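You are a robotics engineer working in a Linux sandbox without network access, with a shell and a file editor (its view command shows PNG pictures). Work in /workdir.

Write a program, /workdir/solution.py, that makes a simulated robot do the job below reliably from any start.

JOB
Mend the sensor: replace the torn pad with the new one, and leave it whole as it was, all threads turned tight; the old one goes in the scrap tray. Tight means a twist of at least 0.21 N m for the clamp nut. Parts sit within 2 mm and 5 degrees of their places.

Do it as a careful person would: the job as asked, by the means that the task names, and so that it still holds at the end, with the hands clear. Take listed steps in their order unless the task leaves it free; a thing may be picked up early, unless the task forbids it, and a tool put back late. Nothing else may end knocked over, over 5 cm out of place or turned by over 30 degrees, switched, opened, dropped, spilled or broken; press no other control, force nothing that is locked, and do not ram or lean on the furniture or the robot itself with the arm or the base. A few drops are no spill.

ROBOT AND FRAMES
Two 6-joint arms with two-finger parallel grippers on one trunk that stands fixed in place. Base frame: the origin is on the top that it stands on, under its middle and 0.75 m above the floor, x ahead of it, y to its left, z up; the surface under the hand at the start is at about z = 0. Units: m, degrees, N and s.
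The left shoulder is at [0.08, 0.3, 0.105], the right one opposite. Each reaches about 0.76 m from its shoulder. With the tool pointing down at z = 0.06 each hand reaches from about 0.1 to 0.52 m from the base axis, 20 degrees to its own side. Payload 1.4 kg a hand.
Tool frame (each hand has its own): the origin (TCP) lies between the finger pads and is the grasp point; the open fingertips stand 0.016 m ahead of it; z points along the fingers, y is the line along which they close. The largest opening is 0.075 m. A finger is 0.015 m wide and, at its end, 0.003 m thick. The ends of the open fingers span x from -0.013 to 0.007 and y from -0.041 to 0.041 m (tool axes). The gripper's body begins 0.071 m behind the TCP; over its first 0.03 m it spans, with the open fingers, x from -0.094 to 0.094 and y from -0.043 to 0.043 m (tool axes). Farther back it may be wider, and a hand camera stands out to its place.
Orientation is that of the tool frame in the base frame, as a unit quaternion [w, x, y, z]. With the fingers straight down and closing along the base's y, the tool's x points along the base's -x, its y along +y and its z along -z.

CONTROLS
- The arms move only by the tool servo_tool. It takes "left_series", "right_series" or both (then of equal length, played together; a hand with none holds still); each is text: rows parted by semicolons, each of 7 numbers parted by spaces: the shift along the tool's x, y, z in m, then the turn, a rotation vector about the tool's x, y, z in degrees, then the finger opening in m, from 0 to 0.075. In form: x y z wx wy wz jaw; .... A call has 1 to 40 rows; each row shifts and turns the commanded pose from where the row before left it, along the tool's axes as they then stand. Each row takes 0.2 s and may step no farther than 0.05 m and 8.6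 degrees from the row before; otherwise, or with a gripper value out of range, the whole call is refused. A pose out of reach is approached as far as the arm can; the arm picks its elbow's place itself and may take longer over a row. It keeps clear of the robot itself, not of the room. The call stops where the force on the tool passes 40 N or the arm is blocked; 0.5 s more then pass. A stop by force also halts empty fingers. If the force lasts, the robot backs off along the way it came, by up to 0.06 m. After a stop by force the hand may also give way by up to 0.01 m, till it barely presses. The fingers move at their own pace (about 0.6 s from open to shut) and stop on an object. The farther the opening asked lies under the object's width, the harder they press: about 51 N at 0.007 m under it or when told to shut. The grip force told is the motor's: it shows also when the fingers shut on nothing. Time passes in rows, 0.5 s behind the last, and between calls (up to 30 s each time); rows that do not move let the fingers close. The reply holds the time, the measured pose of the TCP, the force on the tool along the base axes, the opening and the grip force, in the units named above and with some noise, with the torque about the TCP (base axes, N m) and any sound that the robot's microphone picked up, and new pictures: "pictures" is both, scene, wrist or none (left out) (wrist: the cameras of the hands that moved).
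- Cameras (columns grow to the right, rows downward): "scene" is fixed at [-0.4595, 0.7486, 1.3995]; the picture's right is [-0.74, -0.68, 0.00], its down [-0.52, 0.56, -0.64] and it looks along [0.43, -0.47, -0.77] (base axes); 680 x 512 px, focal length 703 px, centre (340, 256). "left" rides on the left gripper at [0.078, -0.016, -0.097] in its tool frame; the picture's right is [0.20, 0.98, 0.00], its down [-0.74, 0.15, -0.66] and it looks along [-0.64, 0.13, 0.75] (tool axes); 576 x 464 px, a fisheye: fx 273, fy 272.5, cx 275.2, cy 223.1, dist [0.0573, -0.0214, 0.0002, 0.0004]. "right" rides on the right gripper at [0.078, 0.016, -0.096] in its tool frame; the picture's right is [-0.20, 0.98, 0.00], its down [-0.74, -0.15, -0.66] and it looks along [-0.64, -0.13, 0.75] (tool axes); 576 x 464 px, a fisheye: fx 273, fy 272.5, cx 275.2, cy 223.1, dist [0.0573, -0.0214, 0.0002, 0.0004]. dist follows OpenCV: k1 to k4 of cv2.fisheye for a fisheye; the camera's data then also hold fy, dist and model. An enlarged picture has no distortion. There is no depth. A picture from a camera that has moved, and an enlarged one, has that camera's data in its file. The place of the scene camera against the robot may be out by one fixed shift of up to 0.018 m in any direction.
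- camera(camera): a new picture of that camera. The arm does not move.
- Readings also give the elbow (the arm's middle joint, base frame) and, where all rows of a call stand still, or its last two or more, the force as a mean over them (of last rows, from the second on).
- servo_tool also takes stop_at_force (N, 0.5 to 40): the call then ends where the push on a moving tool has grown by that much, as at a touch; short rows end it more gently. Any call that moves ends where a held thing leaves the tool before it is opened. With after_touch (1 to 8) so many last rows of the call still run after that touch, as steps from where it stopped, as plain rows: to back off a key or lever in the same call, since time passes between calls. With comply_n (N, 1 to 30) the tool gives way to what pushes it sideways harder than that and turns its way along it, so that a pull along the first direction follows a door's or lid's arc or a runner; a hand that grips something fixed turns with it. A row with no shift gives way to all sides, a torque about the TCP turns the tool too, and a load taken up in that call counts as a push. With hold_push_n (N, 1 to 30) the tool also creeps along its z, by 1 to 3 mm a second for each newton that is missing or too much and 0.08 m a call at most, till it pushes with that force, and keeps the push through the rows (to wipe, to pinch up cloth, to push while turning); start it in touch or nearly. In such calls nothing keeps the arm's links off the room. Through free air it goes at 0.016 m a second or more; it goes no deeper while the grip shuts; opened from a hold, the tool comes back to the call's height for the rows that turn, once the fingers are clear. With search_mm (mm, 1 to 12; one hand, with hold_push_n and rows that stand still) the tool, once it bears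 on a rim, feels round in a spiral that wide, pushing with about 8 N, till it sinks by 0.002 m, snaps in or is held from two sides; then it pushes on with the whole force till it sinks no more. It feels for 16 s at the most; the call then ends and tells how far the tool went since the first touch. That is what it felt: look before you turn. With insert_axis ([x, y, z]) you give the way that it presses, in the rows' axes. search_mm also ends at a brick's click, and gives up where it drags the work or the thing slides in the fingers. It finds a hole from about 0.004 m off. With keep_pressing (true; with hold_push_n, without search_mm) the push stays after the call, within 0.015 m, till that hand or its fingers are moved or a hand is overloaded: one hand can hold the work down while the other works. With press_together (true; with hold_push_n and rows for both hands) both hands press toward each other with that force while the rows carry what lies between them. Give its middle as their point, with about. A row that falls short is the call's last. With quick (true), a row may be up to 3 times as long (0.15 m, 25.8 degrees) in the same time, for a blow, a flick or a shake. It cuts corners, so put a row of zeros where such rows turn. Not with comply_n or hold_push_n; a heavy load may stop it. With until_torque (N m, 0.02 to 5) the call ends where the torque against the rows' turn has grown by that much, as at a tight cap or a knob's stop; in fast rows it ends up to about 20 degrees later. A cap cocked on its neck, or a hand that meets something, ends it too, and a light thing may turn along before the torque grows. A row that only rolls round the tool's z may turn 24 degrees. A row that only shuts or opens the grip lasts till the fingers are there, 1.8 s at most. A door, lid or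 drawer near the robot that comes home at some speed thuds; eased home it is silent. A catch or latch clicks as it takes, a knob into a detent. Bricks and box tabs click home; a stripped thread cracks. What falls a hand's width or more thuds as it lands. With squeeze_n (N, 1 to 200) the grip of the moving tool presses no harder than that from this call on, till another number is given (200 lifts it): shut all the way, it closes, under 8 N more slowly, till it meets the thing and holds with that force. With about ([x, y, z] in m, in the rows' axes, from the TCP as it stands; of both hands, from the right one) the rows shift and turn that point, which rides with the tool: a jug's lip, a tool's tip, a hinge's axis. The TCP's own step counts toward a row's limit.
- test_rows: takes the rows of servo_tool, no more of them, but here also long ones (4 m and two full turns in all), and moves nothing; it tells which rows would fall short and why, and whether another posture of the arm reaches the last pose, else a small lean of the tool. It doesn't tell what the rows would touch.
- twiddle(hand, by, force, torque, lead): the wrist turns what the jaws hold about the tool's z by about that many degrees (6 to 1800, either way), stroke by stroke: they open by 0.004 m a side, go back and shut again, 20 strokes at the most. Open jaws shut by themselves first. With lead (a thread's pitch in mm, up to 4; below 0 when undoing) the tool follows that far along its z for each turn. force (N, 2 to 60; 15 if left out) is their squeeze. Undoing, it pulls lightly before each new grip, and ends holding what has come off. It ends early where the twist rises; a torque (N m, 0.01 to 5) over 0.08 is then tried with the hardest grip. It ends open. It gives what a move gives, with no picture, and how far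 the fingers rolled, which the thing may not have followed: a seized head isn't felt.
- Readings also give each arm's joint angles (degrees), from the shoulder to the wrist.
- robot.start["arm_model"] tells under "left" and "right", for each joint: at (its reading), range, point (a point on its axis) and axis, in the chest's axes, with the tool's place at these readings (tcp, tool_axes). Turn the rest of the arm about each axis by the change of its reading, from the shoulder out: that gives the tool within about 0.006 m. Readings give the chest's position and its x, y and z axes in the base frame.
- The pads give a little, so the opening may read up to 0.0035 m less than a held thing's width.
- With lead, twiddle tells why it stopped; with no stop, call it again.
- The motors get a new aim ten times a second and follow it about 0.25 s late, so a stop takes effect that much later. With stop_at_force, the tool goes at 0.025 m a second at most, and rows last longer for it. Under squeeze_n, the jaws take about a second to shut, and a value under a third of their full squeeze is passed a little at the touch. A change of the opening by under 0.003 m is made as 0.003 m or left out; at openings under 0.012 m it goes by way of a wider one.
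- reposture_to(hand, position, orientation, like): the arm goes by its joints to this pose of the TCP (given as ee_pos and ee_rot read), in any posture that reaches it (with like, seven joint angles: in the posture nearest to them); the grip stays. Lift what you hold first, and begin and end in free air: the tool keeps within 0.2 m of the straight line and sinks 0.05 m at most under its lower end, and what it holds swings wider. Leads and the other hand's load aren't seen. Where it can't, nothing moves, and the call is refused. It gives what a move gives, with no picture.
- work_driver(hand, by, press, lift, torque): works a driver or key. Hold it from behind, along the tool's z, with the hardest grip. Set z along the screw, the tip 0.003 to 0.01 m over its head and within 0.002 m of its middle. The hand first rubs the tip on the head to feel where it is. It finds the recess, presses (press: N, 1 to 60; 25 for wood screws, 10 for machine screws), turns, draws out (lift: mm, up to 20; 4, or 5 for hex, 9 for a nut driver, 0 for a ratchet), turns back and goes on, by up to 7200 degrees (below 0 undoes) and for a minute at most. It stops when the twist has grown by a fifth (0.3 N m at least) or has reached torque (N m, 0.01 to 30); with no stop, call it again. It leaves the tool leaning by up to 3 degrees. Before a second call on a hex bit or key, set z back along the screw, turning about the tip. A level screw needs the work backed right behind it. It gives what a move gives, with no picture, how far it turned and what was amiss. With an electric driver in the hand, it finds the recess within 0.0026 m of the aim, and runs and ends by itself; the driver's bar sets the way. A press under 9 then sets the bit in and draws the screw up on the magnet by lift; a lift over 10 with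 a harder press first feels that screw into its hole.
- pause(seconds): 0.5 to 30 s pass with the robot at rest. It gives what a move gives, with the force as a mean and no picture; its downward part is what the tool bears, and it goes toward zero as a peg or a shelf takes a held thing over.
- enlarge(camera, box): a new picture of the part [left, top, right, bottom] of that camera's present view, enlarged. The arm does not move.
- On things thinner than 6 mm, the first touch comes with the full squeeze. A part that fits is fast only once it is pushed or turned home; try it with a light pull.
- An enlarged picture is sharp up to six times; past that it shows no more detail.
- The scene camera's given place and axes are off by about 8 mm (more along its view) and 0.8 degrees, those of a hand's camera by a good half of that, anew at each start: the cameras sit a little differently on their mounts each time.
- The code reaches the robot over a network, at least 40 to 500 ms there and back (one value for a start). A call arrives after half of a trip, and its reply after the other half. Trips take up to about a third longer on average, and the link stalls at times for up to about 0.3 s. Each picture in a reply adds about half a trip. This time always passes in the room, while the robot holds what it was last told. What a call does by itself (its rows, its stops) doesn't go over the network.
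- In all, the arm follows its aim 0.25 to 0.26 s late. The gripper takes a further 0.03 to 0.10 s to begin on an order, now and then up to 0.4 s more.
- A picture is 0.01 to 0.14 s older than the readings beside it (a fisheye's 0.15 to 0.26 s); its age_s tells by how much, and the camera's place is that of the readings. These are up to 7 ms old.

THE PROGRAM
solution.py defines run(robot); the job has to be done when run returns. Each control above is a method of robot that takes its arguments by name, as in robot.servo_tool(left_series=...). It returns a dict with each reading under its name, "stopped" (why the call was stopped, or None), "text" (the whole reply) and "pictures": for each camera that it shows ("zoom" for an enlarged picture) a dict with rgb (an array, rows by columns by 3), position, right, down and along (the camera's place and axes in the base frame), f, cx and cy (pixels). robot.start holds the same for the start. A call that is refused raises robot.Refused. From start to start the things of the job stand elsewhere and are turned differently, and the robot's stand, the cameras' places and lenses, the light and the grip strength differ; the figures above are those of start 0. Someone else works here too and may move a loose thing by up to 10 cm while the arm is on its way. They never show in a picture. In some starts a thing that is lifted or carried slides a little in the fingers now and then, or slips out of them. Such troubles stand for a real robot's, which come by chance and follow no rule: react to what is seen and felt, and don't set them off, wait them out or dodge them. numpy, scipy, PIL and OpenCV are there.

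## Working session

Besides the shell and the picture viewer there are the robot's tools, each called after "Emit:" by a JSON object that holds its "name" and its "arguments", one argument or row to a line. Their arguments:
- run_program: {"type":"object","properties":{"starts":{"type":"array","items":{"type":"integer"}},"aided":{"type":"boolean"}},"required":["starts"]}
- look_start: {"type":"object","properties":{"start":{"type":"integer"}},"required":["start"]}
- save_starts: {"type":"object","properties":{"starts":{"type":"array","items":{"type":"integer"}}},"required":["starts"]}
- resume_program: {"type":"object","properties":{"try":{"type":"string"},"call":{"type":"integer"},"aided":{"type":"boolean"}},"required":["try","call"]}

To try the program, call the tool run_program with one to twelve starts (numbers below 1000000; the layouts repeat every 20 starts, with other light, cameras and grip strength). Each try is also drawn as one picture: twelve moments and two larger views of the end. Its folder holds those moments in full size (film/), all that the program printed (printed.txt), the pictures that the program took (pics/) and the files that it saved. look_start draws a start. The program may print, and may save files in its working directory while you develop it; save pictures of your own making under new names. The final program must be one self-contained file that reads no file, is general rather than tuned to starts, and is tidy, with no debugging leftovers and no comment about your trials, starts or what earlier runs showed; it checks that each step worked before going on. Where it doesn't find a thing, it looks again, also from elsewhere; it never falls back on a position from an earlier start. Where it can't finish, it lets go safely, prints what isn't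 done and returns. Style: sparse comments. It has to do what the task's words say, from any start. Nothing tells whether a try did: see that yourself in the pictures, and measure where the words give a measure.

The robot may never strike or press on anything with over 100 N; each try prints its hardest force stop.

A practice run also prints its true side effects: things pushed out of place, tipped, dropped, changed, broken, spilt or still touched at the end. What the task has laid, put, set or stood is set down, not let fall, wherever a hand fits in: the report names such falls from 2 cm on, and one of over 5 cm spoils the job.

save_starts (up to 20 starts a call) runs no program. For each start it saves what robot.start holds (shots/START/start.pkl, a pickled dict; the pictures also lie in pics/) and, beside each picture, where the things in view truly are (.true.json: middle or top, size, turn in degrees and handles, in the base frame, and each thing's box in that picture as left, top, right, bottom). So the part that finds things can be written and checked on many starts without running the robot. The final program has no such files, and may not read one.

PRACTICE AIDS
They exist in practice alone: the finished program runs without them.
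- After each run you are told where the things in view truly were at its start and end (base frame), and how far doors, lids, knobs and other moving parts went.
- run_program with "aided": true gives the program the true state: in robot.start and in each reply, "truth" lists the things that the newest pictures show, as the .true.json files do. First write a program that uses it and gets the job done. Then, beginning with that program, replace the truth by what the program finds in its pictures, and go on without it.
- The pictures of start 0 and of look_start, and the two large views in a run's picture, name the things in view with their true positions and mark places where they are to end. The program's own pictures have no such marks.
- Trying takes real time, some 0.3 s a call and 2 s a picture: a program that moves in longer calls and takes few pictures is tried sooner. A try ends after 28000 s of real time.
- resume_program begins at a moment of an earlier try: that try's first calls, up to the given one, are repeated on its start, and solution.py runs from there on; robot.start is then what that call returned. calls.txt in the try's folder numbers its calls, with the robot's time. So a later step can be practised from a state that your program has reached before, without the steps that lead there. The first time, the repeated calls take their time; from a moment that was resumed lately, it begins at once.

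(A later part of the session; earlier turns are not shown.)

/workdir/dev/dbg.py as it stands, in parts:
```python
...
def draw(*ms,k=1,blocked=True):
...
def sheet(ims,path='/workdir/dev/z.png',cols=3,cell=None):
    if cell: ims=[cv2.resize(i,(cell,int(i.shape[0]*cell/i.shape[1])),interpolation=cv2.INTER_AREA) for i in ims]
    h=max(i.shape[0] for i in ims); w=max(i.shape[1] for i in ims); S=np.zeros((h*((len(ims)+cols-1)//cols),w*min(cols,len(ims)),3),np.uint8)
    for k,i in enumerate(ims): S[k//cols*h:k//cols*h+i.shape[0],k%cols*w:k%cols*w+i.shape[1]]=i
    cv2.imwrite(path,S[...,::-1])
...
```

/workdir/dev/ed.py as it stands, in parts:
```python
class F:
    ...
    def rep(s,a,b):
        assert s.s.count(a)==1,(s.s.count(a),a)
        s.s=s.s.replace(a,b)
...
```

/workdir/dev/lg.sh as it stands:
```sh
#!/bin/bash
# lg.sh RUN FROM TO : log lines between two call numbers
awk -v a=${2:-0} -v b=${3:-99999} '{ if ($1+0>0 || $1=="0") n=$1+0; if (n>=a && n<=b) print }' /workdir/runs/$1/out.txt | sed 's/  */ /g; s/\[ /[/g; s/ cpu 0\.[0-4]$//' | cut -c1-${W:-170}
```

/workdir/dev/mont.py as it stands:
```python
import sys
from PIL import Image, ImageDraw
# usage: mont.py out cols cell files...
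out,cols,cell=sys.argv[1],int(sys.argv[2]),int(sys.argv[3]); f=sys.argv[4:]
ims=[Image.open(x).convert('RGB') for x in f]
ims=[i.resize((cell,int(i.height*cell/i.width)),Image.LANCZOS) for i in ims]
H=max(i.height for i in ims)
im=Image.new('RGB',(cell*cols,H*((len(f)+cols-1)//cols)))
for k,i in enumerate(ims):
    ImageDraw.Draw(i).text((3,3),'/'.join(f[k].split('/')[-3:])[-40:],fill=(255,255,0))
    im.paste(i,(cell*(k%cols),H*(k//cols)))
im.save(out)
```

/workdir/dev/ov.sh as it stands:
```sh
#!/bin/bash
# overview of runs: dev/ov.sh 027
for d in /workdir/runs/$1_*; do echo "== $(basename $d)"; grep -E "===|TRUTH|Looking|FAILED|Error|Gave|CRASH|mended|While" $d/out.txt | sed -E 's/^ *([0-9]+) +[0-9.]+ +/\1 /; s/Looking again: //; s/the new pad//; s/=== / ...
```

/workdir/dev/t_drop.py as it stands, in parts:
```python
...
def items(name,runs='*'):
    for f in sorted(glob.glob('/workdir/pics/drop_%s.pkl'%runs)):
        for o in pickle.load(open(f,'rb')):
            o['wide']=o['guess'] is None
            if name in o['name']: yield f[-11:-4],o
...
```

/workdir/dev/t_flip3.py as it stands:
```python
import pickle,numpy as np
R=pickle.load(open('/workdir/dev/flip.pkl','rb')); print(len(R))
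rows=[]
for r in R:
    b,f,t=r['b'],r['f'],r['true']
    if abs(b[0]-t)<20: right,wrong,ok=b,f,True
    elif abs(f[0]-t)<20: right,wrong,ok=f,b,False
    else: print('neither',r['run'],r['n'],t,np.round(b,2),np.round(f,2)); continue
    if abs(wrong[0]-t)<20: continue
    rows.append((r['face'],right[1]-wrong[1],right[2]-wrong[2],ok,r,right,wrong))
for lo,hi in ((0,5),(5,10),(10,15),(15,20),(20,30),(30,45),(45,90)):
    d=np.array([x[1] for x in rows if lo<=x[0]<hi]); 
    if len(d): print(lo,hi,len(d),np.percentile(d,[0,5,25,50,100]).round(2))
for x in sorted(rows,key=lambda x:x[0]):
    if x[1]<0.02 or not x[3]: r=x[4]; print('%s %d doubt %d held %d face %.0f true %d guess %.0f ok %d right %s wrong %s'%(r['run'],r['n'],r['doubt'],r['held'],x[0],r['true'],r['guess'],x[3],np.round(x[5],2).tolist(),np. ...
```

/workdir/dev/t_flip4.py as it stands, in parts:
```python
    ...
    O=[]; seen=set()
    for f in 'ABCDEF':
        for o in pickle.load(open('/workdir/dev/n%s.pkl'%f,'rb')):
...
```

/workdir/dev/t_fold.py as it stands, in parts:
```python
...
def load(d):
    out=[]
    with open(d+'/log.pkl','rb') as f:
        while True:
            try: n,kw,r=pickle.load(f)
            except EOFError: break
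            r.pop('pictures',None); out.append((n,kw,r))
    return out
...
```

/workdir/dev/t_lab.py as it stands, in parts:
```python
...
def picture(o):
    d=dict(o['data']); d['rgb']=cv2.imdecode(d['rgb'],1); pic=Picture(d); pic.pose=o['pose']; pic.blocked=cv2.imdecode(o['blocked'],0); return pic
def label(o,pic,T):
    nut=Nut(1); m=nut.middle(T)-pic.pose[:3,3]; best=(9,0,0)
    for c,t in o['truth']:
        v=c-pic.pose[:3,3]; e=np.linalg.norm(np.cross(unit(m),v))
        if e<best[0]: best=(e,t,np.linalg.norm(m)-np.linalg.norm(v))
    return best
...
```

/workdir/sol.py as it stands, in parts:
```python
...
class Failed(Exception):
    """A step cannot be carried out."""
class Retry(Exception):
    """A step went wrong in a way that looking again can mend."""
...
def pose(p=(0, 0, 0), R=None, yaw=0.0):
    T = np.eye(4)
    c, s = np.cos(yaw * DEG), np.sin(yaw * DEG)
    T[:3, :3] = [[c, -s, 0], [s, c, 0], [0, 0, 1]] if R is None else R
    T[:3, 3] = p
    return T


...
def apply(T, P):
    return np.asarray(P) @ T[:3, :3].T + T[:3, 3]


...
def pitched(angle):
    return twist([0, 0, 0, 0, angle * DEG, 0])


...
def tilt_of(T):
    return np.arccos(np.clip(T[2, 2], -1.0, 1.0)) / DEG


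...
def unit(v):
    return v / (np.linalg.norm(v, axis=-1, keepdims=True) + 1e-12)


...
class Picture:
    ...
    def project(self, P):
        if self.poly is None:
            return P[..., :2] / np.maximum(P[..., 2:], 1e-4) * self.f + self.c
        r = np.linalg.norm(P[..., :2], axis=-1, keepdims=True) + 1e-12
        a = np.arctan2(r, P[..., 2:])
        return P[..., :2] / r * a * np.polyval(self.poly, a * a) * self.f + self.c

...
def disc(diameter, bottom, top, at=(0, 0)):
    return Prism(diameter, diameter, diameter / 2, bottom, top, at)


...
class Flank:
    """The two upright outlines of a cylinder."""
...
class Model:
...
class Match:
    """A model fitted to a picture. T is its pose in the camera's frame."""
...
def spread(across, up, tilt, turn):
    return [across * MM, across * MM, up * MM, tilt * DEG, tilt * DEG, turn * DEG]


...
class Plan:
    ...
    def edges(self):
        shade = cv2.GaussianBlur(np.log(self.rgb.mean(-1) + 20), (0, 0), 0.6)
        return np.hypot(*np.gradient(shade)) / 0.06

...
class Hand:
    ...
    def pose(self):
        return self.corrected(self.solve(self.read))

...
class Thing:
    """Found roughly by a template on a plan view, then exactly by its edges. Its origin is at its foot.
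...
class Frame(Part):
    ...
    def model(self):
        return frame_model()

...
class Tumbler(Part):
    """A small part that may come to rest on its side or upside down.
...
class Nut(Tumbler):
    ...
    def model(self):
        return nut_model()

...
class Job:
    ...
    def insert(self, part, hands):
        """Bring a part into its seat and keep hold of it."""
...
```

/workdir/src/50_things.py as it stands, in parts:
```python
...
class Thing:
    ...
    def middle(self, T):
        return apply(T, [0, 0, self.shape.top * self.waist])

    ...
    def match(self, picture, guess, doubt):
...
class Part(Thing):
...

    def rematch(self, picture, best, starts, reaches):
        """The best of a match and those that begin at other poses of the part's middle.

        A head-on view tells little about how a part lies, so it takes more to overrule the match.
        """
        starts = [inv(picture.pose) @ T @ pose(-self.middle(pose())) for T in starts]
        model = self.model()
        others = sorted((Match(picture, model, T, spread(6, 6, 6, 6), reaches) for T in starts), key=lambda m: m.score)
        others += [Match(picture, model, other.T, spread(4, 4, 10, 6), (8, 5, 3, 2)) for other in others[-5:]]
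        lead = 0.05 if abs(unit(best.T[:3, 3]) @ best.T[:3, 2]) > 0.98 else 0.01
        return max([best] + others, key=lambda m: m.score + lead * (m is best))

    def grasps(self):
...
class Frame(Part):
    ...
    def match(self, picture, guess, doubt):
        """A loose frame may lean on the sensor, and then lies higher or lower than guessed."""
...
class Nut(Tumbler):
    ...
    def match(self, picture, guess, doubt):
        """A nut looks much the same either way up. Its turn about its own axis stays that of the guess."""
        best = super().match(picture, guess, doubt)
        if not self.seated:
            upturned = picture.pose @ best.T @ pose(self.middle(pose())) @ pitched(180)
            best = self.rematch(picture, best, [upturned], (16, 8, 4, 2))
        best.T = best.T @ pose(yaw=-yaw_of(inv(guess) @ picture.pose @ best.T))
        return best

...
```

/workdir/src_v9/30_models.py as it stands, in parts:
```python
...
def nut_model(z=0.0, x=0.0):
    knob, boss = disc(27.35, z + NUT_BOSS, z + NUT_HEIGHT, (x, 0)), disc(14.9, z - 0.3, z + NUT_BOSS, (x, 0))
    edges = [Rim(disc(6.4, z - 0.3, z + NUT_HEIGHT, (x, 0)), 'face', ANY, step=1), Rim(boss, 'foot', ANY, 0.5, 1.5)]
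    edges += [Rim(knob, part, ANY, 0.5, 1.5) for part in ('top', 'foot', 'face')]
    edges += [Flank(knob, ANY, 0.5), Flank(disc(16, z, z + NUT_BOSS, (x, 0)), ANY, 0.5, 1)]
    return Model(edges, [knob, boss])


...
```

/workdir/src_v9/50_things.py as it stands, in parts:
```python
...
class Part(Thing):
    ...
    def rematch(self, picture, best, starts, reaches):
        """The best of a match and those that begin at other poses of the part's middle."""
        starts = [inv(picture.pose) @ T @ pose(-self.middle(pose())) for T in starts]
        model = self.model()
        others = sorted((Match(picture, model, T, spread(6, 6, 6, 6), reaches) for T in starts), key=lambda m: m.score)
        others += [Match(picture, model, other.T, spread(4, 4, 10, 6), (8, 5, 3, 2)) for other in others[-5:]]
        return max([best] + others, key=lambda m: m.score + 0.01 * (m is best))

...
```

Emit:
{"name": "run_program", "arguments": {
  "starts": [124,128,135,137],
  "aided": true
}}

```text
start 124: the program ran to its end; ended at 535 s after 308 calls; force stops 0; side effects: none; picture: runs/031_start124/film.png
truly, at the start (base frame, m): touch sensor middle [0.214, 0.164, 0.032], turned -100.0 degrees; pad middle [0.311, 0.461, 0.009], turned -9.0 degrees; clamp frame middle [0.214, 0.164, 0.052], turned -100.0 degrees; clamp nut middle [0.222, 0.21, 0.063], turned -100.0 degrees; clamp nut middle [0.206, 0.119, 0.063], turned -100.0 degrees; torn pad middle [0.214, 0.164, 0.052], turned -100.0 degrees; scrap top [0.322, -0.265, 0.004], turned -83.0 degrees; kitting board middle [0.385, 0.35, 0.004], turned -107.0 degrees; scrap tray middle [0.322, -0.265, 0.013], turned -83.0 degrees; small white box middle [0.531, 0.451, 0.034], turned -90.0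 degrees; violet test lamp middle [0.486, -0.486, 0.042], turned 142.0 degrees; test lamp switch middle [0.467, -0.511, 0.03], turned to 7.0 degrees (shut -7.0, open 7.0); leaflet middle [0.539, -0.023, 0.133], turned -95.0 degrees; tracker power switch middle [0.495, -0.65, 0.051], turned to -7.0 degrees (shut -7.0, open 7.0); log key middle [0.495, -0.7, 0.048], slid to -0.0 (shut 0.0, open 0.005)
truly, at the end (base frame, m): touch sensor middle [0.214, 0.164, 0.032], turned -100.0 degrees; pad middle [0.311, 0.461, 0.009], turned -9.0 degrees; clamp frame middle [0.214, 0.164, 0.052], turned -100.0 degrees; clamp nut middle [0.109, 0.241, 0.008], turned 49.0 degrees; clamp nut middle [0.206, 0.119, 0.063], turned -100.0 degrees; torn pad middle [0.214, 0.164, 0.052], turned -100.0 degrees; scrap top [0.322, -0.265, 0.004], turned -83.0 degrees; grey lead middle [0.126, -0.594, 0.011]; scrap tray middle [0.322, -0.265, 0.013], turned -83.0 degrees; grey plug middle [0.028, -0.57, 0.015], turned -90.0 degrees; kitting board middle [0.385, 0.35, 0.004], turned -107.0 degrees; test lamp switch middle [0.467, -0.511, 0.03], turned to 7.0 degrees (shut -7.0, open 7.0); grey plug middle [0.028, -0.618, 0.015], turned -90.0 degrees; yellow lead middle [0.125, -0.688, 0.011]; violet test lamp middle [0.486, -0.486, 0.042], turned 142.0 degrees; yellow plug middle [0.028, -0.664, 0.015], turned -90.0 degrees
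truly, parts that move: test lamp switch turns from -7 (shut) to 7 (open) degrees: 7 at the start, 7 to 7 on the way, 7 at the end; tracker power switch turns from -7 (shut) to 7 (open) degrees: -7 at the start, -7 to -7 on the way, -7 at the end; log key slides from 0 (shut) to 5 (open) mm: -0 at the start, -0 to -0 on the way, -0 at the end; calibration key slides from 0 (shut) to 5 (open) mm: -0 at the start, -0 to -0 on the way, -0 at the end
CRASH

start 128: the program ran to its end; ended at 661 s after 344 calls; force stops 0; side effects: none; picture: runs/031_start128/film.png
truly, at the start (base frame, m): touch sensor middle [0.304, -0.062, 0.032], turned -71.0 degrees; pad middle [0.4, 0.158, 0.016], turned -72.0 degrees; clamp frame middle [0.304, -0.062, 0.052], turned -71.0 degrees; clamp nut middle [0.289, -0.018, 0.063], turned -71.0 degrees; clamp nut middle [0.319, -0.105, 0.063], turned -71.0 degrees; torn pad middle [0.304, -0.062, 0.052], turned -71.0 degrees; scrap top [0.351, -0.289, 0.004], turned -92.0 degrees; scrap tray middle [0.351, -0.289, 0.013], turned -92.0 degrees; kitting board middle [0.331, 0.225, 0.004], turned -84.0 degrees; small white box middle [0.531, 0.351, 0.034], turned -90.0 degrees; leaflet middle [0.546, -0.112, 0.133], turned -95.0 degrees; violet test lamp middle [0.486, -0.586, 0.042], turned 142.0 degrees; test lamp switch middle [0.467, -0.611, 0.03], turned to 7.0 degrees (shut -7.0, open 7.0); table scale tare button middle [0.244, 0.62, 0.019], slid to -0.0 (shut 0.0, open 0.002); table scale middle [0.33, 0.675, 0.009], turned -90.0 degrees; mailer box lid middle [0.79, -0.147, 0.075], turned to -0.0 degrees (shut 0.0, open 125.0)
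truly, at the end (base frame, m): touch sensor middle [0.304, -0.062, 0.032], turned -71.0 degrees; pad middle [0.4, 0.158, 0.016], turned -72.0 degrees; clamp frame middle [0.304, -0.062, 0.052], turned -71.0 degrees; clamp nut middle [0.235, 0.11, 0.008], turned 72.0 degrees; clamp nut middle [0.319, -0.105, 0.063], turned -71.0 degrees; torn pad middle [0.304, -0.062, 0.052], turned -71.0 degrees; scrap top [0.351, -0.289, 0.004], turned -92.0 degrees; table scale tare button middle [0.244, 0.62, 0.019], slid to -0.0 (shut 0.0, open 0.002); scrap tray middle [0.351, -0.289, 0.013], turned -92.0 degrees; kitting board middle [0.331, 0.225, 0.004], turned -84.0 degrees; table scale middle [0.33, 0.675, 0.009], turned -90.0 degrees; grey lead middle [0.126, -0.694, 0.011]; test lamp switch middle [0.467, -0.611, 0.03], turned to 7.0 degrees (shut -7.0, open 7.0); violet test lamp middle [0.486, -0.586, 0.042], turned 142.0 degrees; small white box middle [0.531, 0.351, 0.034], turned -90.0 degrees; grey plug middle [0.028, -0.67, 0.015], turned -90.0 degrees
truly, parts that move: test lamp switch turns from -7 (shut) to 7 (open) degrees: 7 at the start, 7 to 7 on the way, 7 at the end; table scale tare button slides from 0 (shut) to 2 (open) mm: -0 at the start, -0 to -0 on the way, -0 at the end; mailer box lid turns from 0 (shut) to 125 (open) degrees: -0 at the start, -0 to -0 on the way, -0 at the end; tracker power switch turns from -7 (shut) to 7 (open) degrees: -7 at the start, -7 to -7 on the way, -7 at the end

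start 135: the program ran to its end; ended at 916 s after 468 calls; force stops 0; side effects: none; picture: runs/031_start135/film.png
truly, at the start (base frame, m): touch sensor middle [0.235, 0.011, 0.032], turned -65.0 degrees; pad middle [0.287, 0.405, 0.016], turned -14.0 degrees; clamp frame middle [0.235, 0.012, 0.052], turned -65.0 degrees; clamp nut middle [0.216, 0.053, 0.063], turned -65.0 degrees; clamp nut middle [0.254, -0.03, 0.063], turned -65.0 degrees; torn pad middle [0.235, 0.011, 0.052], turned -65.0 degrees; scrap top [0.325, -0.217, 0.004], turned -103.0 degrees; scrap tray middle [0.325, -0.217, 0.013], turned -103.0 degrees; kitting board middle [0.254, 0.312, 0.004], turned -68.0 degrees; leaflet middle [0.494, 0.122, 0.133], turned -92.0 degrees; small white box middle [0.481, 0.451, 0.034], turned -90.0 degrees; violet test lamp middle [0.436, -0.486, 0.042], turned 142.0 degrees; test lamp switch middle [0.417, -0.511, 0.03], turned to 7.0 degrees (shut -7.0, open 7.0); tracker power switch middle [0.445, -0.65, 0.051], turned to -7.0 degrees (shut -7.0, open 7.0); blue marker box middle [0.665, -0.57, 0.034], turned -102.0 degrees; log key middle [0.445, -0.7, 0.048], slid to -0.0 (shut 0.0, open 0.005)
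truly, at the end (base frame, m): touch sensor middle [0.235, 0.012, 0.032], turned -65.0 degrees; pad middle [0.287, 0.405, 0.016], turned -14.0 degrees; clamp frame middle [0.235, 0.012, 0.052], turned -65.0 degrees; clamp nut middle [0.355, 0.13, 0.008], turned 11.0 degrees; clamp nut middle [0.254, -0.03, 0.063], turned -65.0 degrees; torn pad middle [0.235, 0.012, 0.052], turned -65.0 degrees; scrap top [0.325, -0.217, 0.004], turned -103.0 degrees; kitting board middle [0.254, 0.312, 0.004], turned -68.0 degrees; grey lead middle [0.076, -0.594, 0.011]; test lamp switch middle [0.417, -0.511, 0.03], turned to 7.0 degrees (shut -7.0, open 7.0); violet test lamp middle [0.436, -0.486, 0.042], turned 142.0 degrees; small white box middle [0.481, 0.451, 0.034], turned -90.0 degrees; scrap tray middle [0.325, -0.217, 0.013], turned -103.0 degrees; grey plug middle [-0.022, -0.57, 0.015], turned -90.0 degrees; yellow lead middle [0.075, -0.688, 0.011]; grey plug middle [-0.022, -0.618, 0.015], turned -90.0 degrees
truly, parts that move: test lamp switch turns from -7 (shut) to 7 (open) degrees: 7 at the start, 7 to 7 on the way, 7 at the end; tracker power switch turns from -7 (shut) to 7 (open) degrees: -7 at the start, -7 to -7 on the way, -7 at the end; log key slides from 0 (shut) to 5 (open) mm: -0 at the start, -0 to -0 on the way, -0 at the end; table scale tare button slides from 0 (shut) to 2 (open) mm: -0 at the start, -0 to -0 on the way, -0 at the end

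start 137: the program ran to its end; ended at 778 s after 456 calls; force stops 0; side effects: none; picture: runs/031_start137/film.png
truly, at the start (base frame, m): touch sensor middle [0.263, 0.025, 0.032], turned -45.0 degrees; pad middle [0.261, 0.273, 0.017], turned 37.0 degrees; clamp frame middle [0.263, 0.025, 0.052], turned -45.0 degrees; clamp nut middle [0.23, 0.057, 0.063], turned -45.0 degrees; clamp nut middle [0.296, -0.007, 0.063], turned -45.0 degrees; torn pad middle [0.263, 0.025, 0.052], turned -45.0 degrees; scrap top [0.356, -0.33, 0.004], turned -72.0 degrees; scrap tray middle [0.356, -0.33, 0.013], turned -72.0 degrees; small white box middle [0.481, 0.401, 0.034], turned -90.0 degrees; kitting board middle [0.266, 0.331, 0.004], turned -106.0 degrees; violet test lamp middle [0.436, -0.536, 0.042], turned 142.0 degrees; test lamp switch middle [0.417, -0.561, 0.03], turned to 7.0 degrees (shut -7.0, open 7.0); leaflet middle [0.492, 0.023, 0.133], turned -93.0 degrees; mailer box lid middle [0.74, -0.097, 0.075], turned to -0.0 degrees (shut 0.0, open 125.0); tracker power switch middle [0.445, -0.7, 0.051], turned to -7.0 degrees (shut -7.0, open 7.0); blue marker box middle [0.665, -0.62, 0.034], turned -102.0 degrees
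truly, at the end (base frame, m): touch sensor middle [0.263, 0.025, 0.032], turned -45.0 degrees; pad middle [0.261, 0.273, 0.017], turned 37.0 degrees; clamp frame middle [0.263, 0.025, 0.052], turned -45.0 degrees; clamp nut middle [0.138, 0.16, 0.008], turned -38.0 degrees; clamp nut middle [0.296, -0.007, 0.063], turned -45.0 degrees; torn pad middle [0.263, 0.025, 0.052], turned -45.0 degrees; scrap top [0.356, -0.33, 0.004], turned -72.0 degrees; kitting board middle [0.266, 0.331, 0.004], turned -106.0 degrees; scrap tray middle [0.356, -0.33, 0.013], turned -72.0 degrees; test lamp switch middle [0.417, -0.561, 0.03], turned to 7.0 degrees (shut -7.0, open 7.0); violet test lamp middle [0.436, -0.536, 0.042], turned 142.0 degrees; small white box middle [0.481, 0.401, 0.034], turned -90.0 degrees; grey lead middle [0.076, -0.644, 0.011]; table scale middle [0.28, 0.725, 0.009], turned -90.0 degrees; grey plug middle [-0.022, -0.62, 0.015], turned -90.0 degrees; tracker power switch middle [0.445, -0.7, 0.051], turned to -7.0 degrees (shut -7.0, open 7.0)
truly, parts that move: test lamp switch turns from -7 (shut) to 7 (open) degrees: 7 at the start, 7 to 7 on the way, 7 at the end; mailer box lid turns from 0 (shut) to 125 (open) degrees: -0 at the start, -0 to -0 on the way, -0 at the end; tracker power switch turns from -7 (shut) to 7 (open) degrees: -7 at the start, -7 to -7 on the way, -7 at the end; log key slides from 0 (shut) to 5 (open) mm: -0 at the start, -0 to -0 on the way, -0 at the end; calibration key slides from 0 (shut) to 5 (open) mm: -0 at the start, -0 to -0 on the way, -0 at the end; table scale tare button slides from 0 (shut) to 2 (open) mm: -0 at the start, -0 to -0 on the way, -0 at the end
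```

```bash
cd /workdir && dev/ov.sh 031 | sed -E 's/, \(\[[0-9., -]+0\.063\], 0\)//g; s/TRUTH //g'; tail -n 28 runs/031_start124/out.txt | cut -c1-200
```

```text
== 031_start124
132 DROP 0;144 [([0.209, 0.221, 0.063], 0)];185 RECOVERED in 60 s ;186 [([0.244, 0.308, 0.008], 0)];186 DROP 1;201 [([0.219, 0.256, 0.015], 138)];285 RECOVERED in 136 s ;286 [([0.3, 0.104, 0.008], 0)];286 DROP 2;301 [([0.109, 0.241, 0.008], 0)];307 RECOVERED in 15 s ;308 [([0.109, 0.241, 0.008], 0)];308 DROP 3;
== 031_start128
133 DROP 0;144 [([0.468, 0.133, 0.014], 90)];196 RECOVERED in 114 s ;197 [([0.254, 0.057, 0.008], 0)];197 DROP 1;217 [([0.224, 0.035, 0.008], 0)];225 RECOVERED in 18 s ;226 [([0.224, 0.035, 0.008], 0)];226 DROP 2;245 [([0.296, -0.029, 0.065], 15)];287 RECOVERED in 63 s ;288 [([0.187, -0.101, 0.008], 0)];288 DROP 3;308 [([0.218, -0.09, 0.008], 0)];316 RECOVERED in 18 s ;317 [([0.218, -0.09, 0.008], 0)];317 DROP 4;333 [([0.235, 0.11, 0.008], 0)];340 RECOVERED in 17 s ;341 [([0.235, 0.11, 0.008], 0)];
== 031_start135
128 DROP 0;145 [([0.384, 0.143, 0.008], 180)];235 RECOVERED in 185 s ;236 [([0.336, 0.097, 0.008], 0)];236 DROP 1;253 [([0.344, 0.095, 0.008], 0)];260 RECOVERED in 19 s ;261 [([0.344, 0.095, 0.008], 0)];261 DROP 2;273 [([0.202, 0.052, 0.064], 13)];314 RECOVERED in 66 s ;315 [([0.218, 0.153, 0.008], 0)];315 DROP 3;330 [([0.235, 0.121, 0.014], 90)];398 RECOVERED in 149 s ;399 [([0.199, -0.141, 0.008], 0)];399 DROP 4;417 [([0.179, 0.01, 0.023], 0)];463 RECOVERED in 80 s ;464 [([0.355, 0.13, 0.008], 0)];
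== 031_start137
138 DROP 0;150 [([0.251, 0.051, 0.066], 36)];192 RECOVERED in 55 s ;193 [([0.359, 0.15, 0.008], 0)];193 DROP 1;210 [([0.395, 0.208, 0.008], 180)];295 RECOVERED in 145 s ;296 [([0.342, 0.121, 0.008], 0)];296 DROP 2;315 [([0.152, 0.018, 0.008], 180)];the left hand met something;402 RECOVERED in 151 s ;403 [([0.222, -0.114, 0.008], 0)];403 DROP 3;420 [([0.23, -0.083, 0.008], 0)];426 RECOVERED in 17 s ;427 [([0.23, -0.083, 0.008], 0)];427 DROP 4;439 [([0.138, 0.16, 0.008], 180)];the clamp nut lies otherwise than it did;451 RECOVERED in 35 s ;452 [([0.138, 0.16, 0.008], 180)];
  File "/workdir/dev/drops.py", line 14, in until
    step()
    ~~~~^^
  File "/workdir/dev/drops.py", line 33, in take
    try: return job.take(nut,hand,T,.0275)
                ~~~~~~~~^^^^^^^^^^^^^^^^^^
  File "/workdir/dev/full.py", line 21, in g
    try: r=f(self,*a,**k)
           ~^^^^^^^^^^^^^
  File "/workdir/sol.py", line 1500, in take
    self.go(hand, lifted(goal, height))
    ~~~~~~~^^^^^^^^^^^^^^^^^^^^^^^^^^^^
  File "/workdir/sol.py", line 1276, in go
    hand.travel(goal, lambda T: self.floor(hand.held, T))
    ~~~~~~~~~~~^^^^^^^^^^^^^^^^^^^^^^^^^^^^^^^^^^^^^^^^^^
  File "/workdir/sol.py", line 789, in travel
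    self.move(raised(goal), 0.02 if self.held else 0.03, 2, raised)
    ~~~~~~~~~^^^^^^^^^^^^^^^^^^^^^^^^^^^^^^^^^^^^^^^^^^^^^^^^^^^^^^
  File "/workdir/sol.py", line 776, in move
    self.follow([raised(T) for T in self.line(self.aim, goal, step)] + [goal] * rest)
    ~~~~~~~~~~~^^^^^^^^^^^^^^^^^^^^^^^^^^^^^^^^^^^^^^^^^^^^^^^^^^^^^^^^^^^^^^^^^^^^^^
  File "/workdir/sol.py", line 771, in follow
    self.send([self.command_for(T) for T in path], **options)
               ~~~~~~~~~~~~~~~~^^^
  File "/workdir/sol.py", line 711, in command_for
    raise Failed('a place is out of the %s arm\'s reach' % self.name)
sol.Failed: a place is out of the left arm's reach
real 480 s
```

```bash
cd /workdir && W=170 dev/lg.sh 031_start137 439 453; grep -A4 "DROP 3" runs/031_start124/out.txt | cut -c1-160; python dev/mont.py pics/a.png 4 330 $(ls runs/031_start137/s04[45]*.jpg | tail -4)
```

```text
 439 734.5 TRUTH [([0.138, 0.16, 0.008], 180), ([0.296, -0.007, 0.063], 0)]
 439 734.5 find clamp nut+ [0.2 0.06]
 444 746.0 see l clamp nut+ 12 q 0.82 n 158 innov [0.2 0.7 2.5 -0.4 -0.4 -0. ] [139.8 162.6 16.2 y166.4 t177.6] cpu 2.4
 446 760.2 see l clamp nut+ 12 q 0.86 n 178 innov [-0.3 -0.5 1. 1.4 -0.3 0. ] [140.1 162.5 15.1 y119.5 t178.9]
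 446 760.2 stand_up clamp nut+
 446 760.2 plan clamp nut+ (left,right) -> (left,[150.7 162.7 18.2 y-0.0 t142.0],0.0275) 
 446 760.2 find_room left (left) clamp nut+
 448 763.4 plan clamp nut+ (left,right) -> (left,[150.7 162.7 18.2 y-0.0 t142.0],0.0275) 
 448 763.4 take clamp nut+ left [150.7 162.7 18.2 y-0.0 t142.0] 0.0275
 451 769.7 see l clamp nut+ 8 q 0.85 n 163 innov [-5.6 -0.7 -11. -153.1 91.9 0. ] [134.4 163.8 -3.8 y62.0 t2.2]
Looking again: the clamp nut lies otherwise than it did
 451 769.7 === RECOVERED in 35 s [134.4 163.8 -3.8 y62.0 t2.2]
 452 769.7 TRUTH [([0.138, 0.16, 0.008], 180), ([0.296, -0.007, 0.063], 0)]
 452 769.7 leave
 308  534.5 === DROP 3 table 36
 308  534.5 take clamp nut+ left [131.2 251.0 22.1 y40.0 t144.0] 0.0275
Traceback (most recent call last):
  File "/workdir/dev/harness.py", line 38, in go
    try: fn(Proxy(robot,load('/workdir/runs/'+replay)[:upto+1] if replay else ()))
```

View /workdir/pics/a.png

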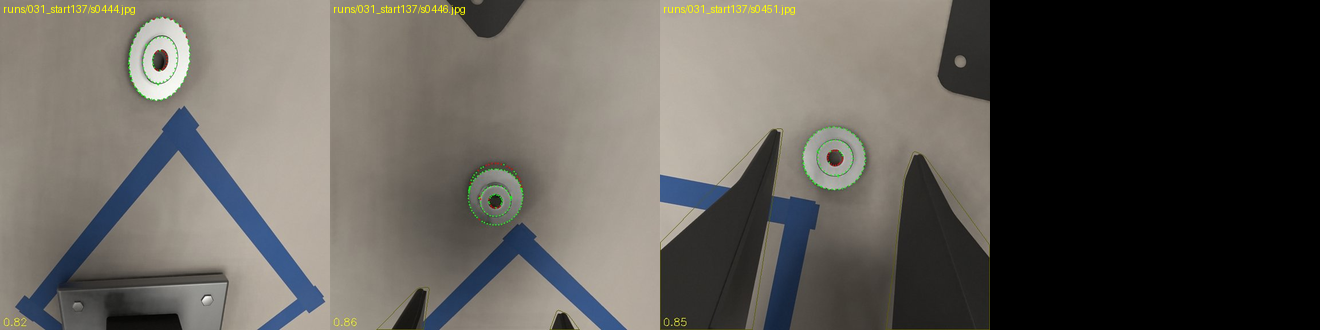

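```bash
cd /workdir && cat >> dev/t_flip3.py <<'E'
print('-----')
for k in (0,0.001,0.002,0.003,0.005):
    out=[]
    for up in (True,False):
        for lo,hi in ((0,8),(8,90)):
            d=np.array([x[1]+k*x[2] for x in rows if lo<=x[0]<hi and (x[4]['true']<90)==up]); out.append('%s %d-%d n%d min %.3f'%('up' if up else 'down',lo,hi,len(d),d.min() if len(d) else 9))
    print(k,' | '.join(out))
E
python dev/t_flip3.py | sed -n '/-----/,$p'; python dev/t_collect.py drops nG.pkl 031_start137 031_start135 031_start124 2>&1 | tail -5
```

```text
-----
0 up 0-8 n28 min 0.092 | up 8-90 n289 min 0.054 | down 0-8 n28 min -0.027 | down 8-90 n137 min 0.034
0.001 up 0-8 n28 min 0.090 | up 8-90 n289 min 0.038 | down 0-8 n28 min -0.002 | down 8-90 n137 min 0.065
0.002 up 0-8 n28 min 0.088 | up 8-90 n289 min 0.022 | down 0-8 n28 min 0.023 | down 8-90 n137 min 0.096
0.003 up 0-8 n28 min 0.086 | up 8-90 n289 min 0.006 | down 0-8 n28 min 0.048 | down 8-90 n137 min 0.127
0.005 up 0-8 n28 min 0.082 | up 8-90 n289 min -0.026 | down 0-8 n28 min 0.068 | down 8-90 n137 min 0.140
031_start137 54
031_start135 119
031_start124 308 Failed("a place is out of the left arm's reach")
031_start124 149
```

```bash
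cd /workdir && python - <<'E'
import sys
sys.path.insert(0,'/workdir/dev')
from ed import F
with F('50_things.py') as f:
    f.rep('''    def rematch(self, picture, best, starts, reaches):
        """The best of a match and those that begin at other poses of the part's middle.

        A head-on view tells little about how a part lies, so it takes more to overrule the match.
        """
''','''    def rematch(self, picture, best, starts, reaches, per_edge=0.0):
        """The best of a match and those that begin at other poses of the part's middle."""
''')
    f.rep("""        lead = 0.05 if abs(unit(best.T[:3, 3]) @ best.T[:3, 2]) > 0.98 else 0.01
        return max([best] + others, key=lambda m: m.score + lead * (m is best))
""","""        return max([best] + others, key=lambda m: m.score + per_edge * m.count + 0.01 * (m is best))
""")
    f.rep('''        """A nut looks much the same either way up. Its turn about its own axis stays that of the guess."""
''','''        """A nut fits either way up, but the right way explains more edges. Its turn stays that of the guess."""
''')
    f.rep("[upturned], (16, 8, 4, 2))","[upturned], (16, 8, 4, 2), per_edge=0.0022)")
with F('40_hand.py') as f:
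    f.rep("raise Failed('a place is out of the %s arm\\'s reach' % self.name)","raise Retry('a place is out of the %s arm\\'s reach' % self.name)")
E
dev/build.sh; sed -i "s/'ABCDEF'/'ABCDEFG'/" dev/t_flip4.py; python dev/t_flip4.py sol 2>&1 | cut -c1-900
```

```text
sol 718 none 33 bad 4
19/6:311 19/8:231 19/8:244 19/4:158 19/4:174 19/4:179 19/4:182 19/4:201 19/4:267 19/4:292 19/4:311 20/1:173 20/1:180 20/4:154 20/4:390 20/4:397 20/13:600 20/13:601 20/13:650 20/13:704 20/13:711 20/8:279 20/15:193 20/15:217 20/15:239 20/15:285 20/15:355 20/15:467 30/133:263 30/133:264 31/137:218 31/135:150 31/135:160
[('019_start6', 370, 11, 180, 178), ('020_start4', 403, 13, 90, 87), ('031_start137', 444, 2, 180, 2), ('031_start137', 451, 5, 180, 2)]
```

```bash
cd /workdir && cat > dev/t_flip5.py <<'E'
import sys,pickle; sys.path[:0]=['/workdir/dev','/workdir']
from t_lab import *
ims=[]
for o in pickle.load(open('/workdir/dev/nG.pkl','rb')):
    if o['run']!='031_start137' or o['n'] not in (444,451): continue
    pic=picture(o); nut=Nut(1); nut.seated=False
    def say(w,m):
        print(o['n'],w,'tilt %.0f score %.3f q %.2f n %d/%d'%(tilt_of(pic.pose@m.T),m.score,m.quality,m.count,len(m.good)),[(int(m.good[m.rows[:,11]==k].sum()),int((m.rows[:,11]==k).sum())) for k in range(7)])
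        k=pic.f[0]/np.linalg.norm(m.T[:3,3]); u=(pic.project(apply(m.T,[0,0,.01]))+.5)*2
        ims.append(cv2.resize(cv2.getRectSubPix(draw(m,k=2),(int(k*.1),)*2,tuple(map(float,u))),(300,300)))
    a=Thing.match(nut,pic,o['guess'],o['doubt']); say('thing',a)
    b=Tumbler.match(nut,pic,o['guess'],o['doubt']); say('tumbler',b)
    null=Match(pic,nut.model(),b.T@pose((1,0,0)),spread(1,1,1,1),(2,))
    say('mirror',nut.rematch(pic,null,[pic.pose@b.T@pose(nut.middle(pose()))@pitched(180)],(16,8,4,2)))
sheet(ims,cols=3)
E
python dev/t_flip5.py
```

```text
444 thing tilt 178 score 0.697 q 0.84 n 157/178 [(9, 20), (28, 28), (10, 10), (51, 56), (51, 56), (0, 0), (8, 8)]
444 tumbler tilt 2 score 0.732 q 0.91 n 137/145 [(13, 20), (0, 0), (56, 56), (12, 13), (56, 56), (0, 0), (0, 0)]
444 mirror tilt 178 score 0.689 q 0.83 n 156/178 [(8, 20), (28, 28), (10, 10), (51, 56), (51, 56), (0, 0), (8, 8)]
451 thing tilt 178 score 0.706 q 0.85 n 163/178 [(5, 20), (28, 28), (10, 10), (56, 56), (56, 56), (0, 0), (8, 8)]
451 tumbler tilt 178 score 0.706 q 0.85 n 163/178 [(5, 20), (28, 28), (10, 10), (56, 56), (56, 56), (0, 0), (8, 8)]
451 mirror tilt 2 score 0.778 q 0.97 n 136/138 [(18, 20), (0, 0), (56, 56), (6, 6), (56, 56), (0, 0), (0, 0)]
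```

View /workdir/dev/z.png

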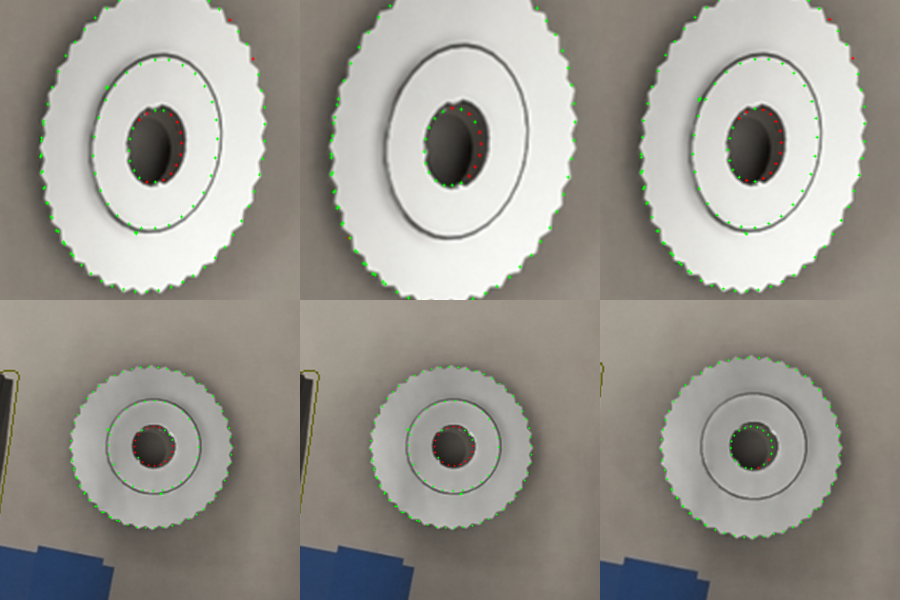

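```bash
cd /workdir && cat > dev/t_hole.py <<'E'
import sys,pickle; sys.path[:0]=['/workdir/dev','/workdir']
from t_lab import *
def model(d,zb=-0.3):
    knob, boss = disc(27.35, NUT_BOSS, NUT_HEIGHT), disc(14.9, -0.3, NUT_BOSS)
    edges = [Rim(disc(d, zb, NUT_HEIGHT), 'face', ANY, step=1), Rim(boss, 'foot', ANY, 0.5, 1.5)]
    edges += [Rim(knob, part, ANY, 0.5, 1.5) for part in ('top', 'foot', 'face')]
    edges += [Flank(knob, ANY, 0.5), Flank(disc(16, 0, NUT_BOSS), ANY, 0.5, 1)]
    return Model(edges, [knob, boss])
D=(6.0,6.4,6.7,7.0,7.3,7.6); res={True:[],False:[]}
for f in 'BCEFG':
  for o in pickle.load(open('/workdir/dev/n%s.pkl'%f,'rb'))[::2]:
    if o['seated'] or o['held']: continue
    pic=picture(o); e,t,_=label(o,pic,o['guess'])
    if e>.006 or t not in (0,180) or abs(tilt_of(o['guess'])-t)>10: continue
    a=Thing.match(Nut(1),pic,o['guess'],8)
    if a.quality<.75: continue
    ms=[Match(pic,model(d),a.T,spread(2,2,3,1),(3,2)) for d in D]
    res[t==0].append([m.good[m.rows[:,11]==0].mean() for m in ms])
for k,v in res.items(): v=np.array(v); print('upright' if k else 'boss up',len(v),dict(zip(D,np.nanmean(v,0).round(2).tolist())),np.nanpercentile(v,10,0))
E
python dev/t_hole.py 2>&1 | tail -3
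```

```text
upright 146 {6.0: 0.87, 6.4: 0.96, 6.7: 0.95, 7.0: 0.79, 7.3: 0.37, 7.6: 0.13} [0.61 0.85 0.82 0.35 0.   0.  ]
boss up 25 {6.0: 0.55, 6.4: 0.8, 6.7: 0.98, 7.0: 0.95, 7.3: 0.77, 7.6: 0.59} [0.09 0.37 0.92 0.85 0.52 0.39]
```

```bash
cd /workdir && sed -i "s/Rim(disc(6.4, z - 0.3/Rim(disc(6.7, z - 0.3/" src/30_models.py && sed -i "s/per_edge=0.0022/per_edge=0.001/" src/50_things.py && dev/build.sh && sed -i "s/'ABCDEF'/'ABCDEFG'/" dev/t_flip2.py && python dev/t_flip2.py && python dev/t_flip3.py | cut -c1-170 | tail -22
```

```text
717
698
neither 019_start8 231 0 [90.5   0.39 39.    3.58] [89.81  0.36 35.    3.08]
neither 019_start4 179 0 [39.03  0.32 20.    1.89] [140.39   0.33  20.     6.5 ]
neither 019_start4 201 0 [38.68  0.34 22.    1.32] [141.4    0.37  23.     6.2 ]
neither 019_start4 311 0 [38.89  0.32 20.    1.49] [142.87   0.35  22.     6.31]
neither 020_start13 711 90 [142.77   0.42  54.    55.72] [37.28  0.41 53.   52.1 ]
neither 031_start135 160 180 [35.04  0.48 97.   -4.45] [148.33   0.4   93.     0.5 ]
0 5 33 [0.03 0.05 0.09 0.13 0.21]
5 10 37 [-0.    0.07  0.13  0.18  0.22]
10 15 8 [0.11 0.11 0.13 0.14 0.22]
15 20 12 [0.05 0.08 0.12 0.15 0.23]
20 30 172 [0.05 0.08 0.14 0.18 0.37]
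30 45 175 [-0.06  0.1   0.16  0.2   0.3 ]
45 90 155 [0.04 0.09 0.16 0.21 0.29]
030_start124 226 doubt 8 held 0 face 6 true 130 guess 50 ok 0 right [129.46, 0.75, 144.0, -1.1] wrong [49.35, 0.75, 131.0, -3.85]
031_start135 158 doubt 12 held 0 face 45 true 180 guess 41 ok 1 right [177.12, 0.49, 78.0, 7.56] wrong [3.74, 0.55, 82.0, 0.18]
-----
0 up 0-8 n37 min 0.131 | up 8-90 n364 min 0.055 | down 0-8 n30 min -0.003 | down 8-90 n161 min -0.059
0.001 up 0-8 n37 min 0.137 | up 8-90 n364 min 0.038 | down 0-8 n30 min 0.010 | down 8-90 n161 min -0.063
0.002 up 0-8 n37 min 0.143 | up 8-90 n364 min 0.021 | down 0-8 n30 min 0.023 | down 8-90 n161 min -0.067
0.003 up 0-8 n37 min 0.149 | up 8-90 n364 min 0.004 | down 0-8 n30 min 0.036 | down 8-90 n161 min -0.071
0.005 up 0-8 n37 min 0.161 | up 8-90 n364 min -0.030 | down 0-8 n30 min 0.062 | down 8-90 n161 min -0.079
```

```bash
cd /workdir && python - <<'E'
import sys
sys.path.insert(0,'/workdir/dev')
from ed import F
with F('50_things.py') as f:
    f.rep("starts, reaches, per_edge=0.0):","starts, reaches):")
    f.rep("m.score + per_edge * m.count + 0.01","m.score + 0.01")
    f.rep(", per_edge=0.001)",")")
    f.rep('"""A nut fits either way up, but the right way explains more edges. Its turn stays that of the guess."""','"""A nut looks much the same either way up. Its turn about its own axis stays that of the guess."""')
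E
dev/build.sh; cp sol.py dev/sol_v11.py; diff dev/sol_v9.py sol.py; dev/stub.sh full
```

```text
381c381
<     edges = [Rim(disc(6.4, z - 0.3, z + NUT_HEIGHT, (x, 0)), 'face', ANY, step=1), Rim(boss, 'foot', ANY, 0.5, 1.5)]
---
>     edges = [Rim(disc(6.7, z - 0.3, z + NUT_HEIGHT, (x, 0)), 'face', ANY, step=1), Rim(boss, 'foot', ANY, 0.5, 1.5)]
711c711
<             raise Failed('a place is out of the %s arm\'s reach' % self.name)
---
>             raise Retry('a place is out of the %s arm\'s reach' % self.name)
1079c1079
<         if self.seated:
---
>         if self.seated or best.score > 0.7:
1081,1086c1081,1087
<         if best.score < 0.7:
<             found = Plan(picture, middle[2]).outlines(self, middle[:2], 0.012 + doubt * MM)
<             middle = np.mean([self.middle(T) for T in found[-6:]] or [middle], 0)
<             best = self.rematch(picture, best, [pose(middle) @ rest for rest in self.rests], (24, 16, 8, 2))
<         middle, rests = self.middle(picture.pose @ best.T), self.rests if best.score < 0.7 else self.rests[:2]
<         return self.rematch(picture, best, [pose(middle) @ rest for rest in rests], (16, 8, 4, 2))
---
>         found = Plan(picture, middle[2]).outlines(self, middle[:2], 0.012 + doubt * MM)
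>         middle = np.mean([self.middle(T) for T in found[-6:]] or [middle], 0)
>         for reaches in ((24, 16, 8, 2), (16, 8, 4, 2)):
>             if best.score <= 0.7:
>                 best = self.rematch(picture, best, [pose(middle) @ rest for rest in self.rests], reaches)
>                 middle = self.middle(picture.pose @ best.T)
>         return best
1116c1117
<     safe_tilts = range(0, 109, 3)
---
>     safe_tilts = [*range(0, 109, 3), 180]
1141c1142
<         """The nut's turn about its own axis stays that of the guess."""
---
>         """A nut looks much the same either way up. Its turn about its own axis stays that of the guess."""
1142a1144,1146
>         if not self.seated:
>             upturned = picture.pose @ best.T @ pose(self.middle(pose())) @ pitched(180)
>             best = self.rematch(picture, best, [upturned], (16, 8, 4, 2))
1159c1163
<     safe_tilts = [*range(0, 50, 3), 113]
---
>     safe_tilts = [*range(0, 50, 3), 113, 180]
```

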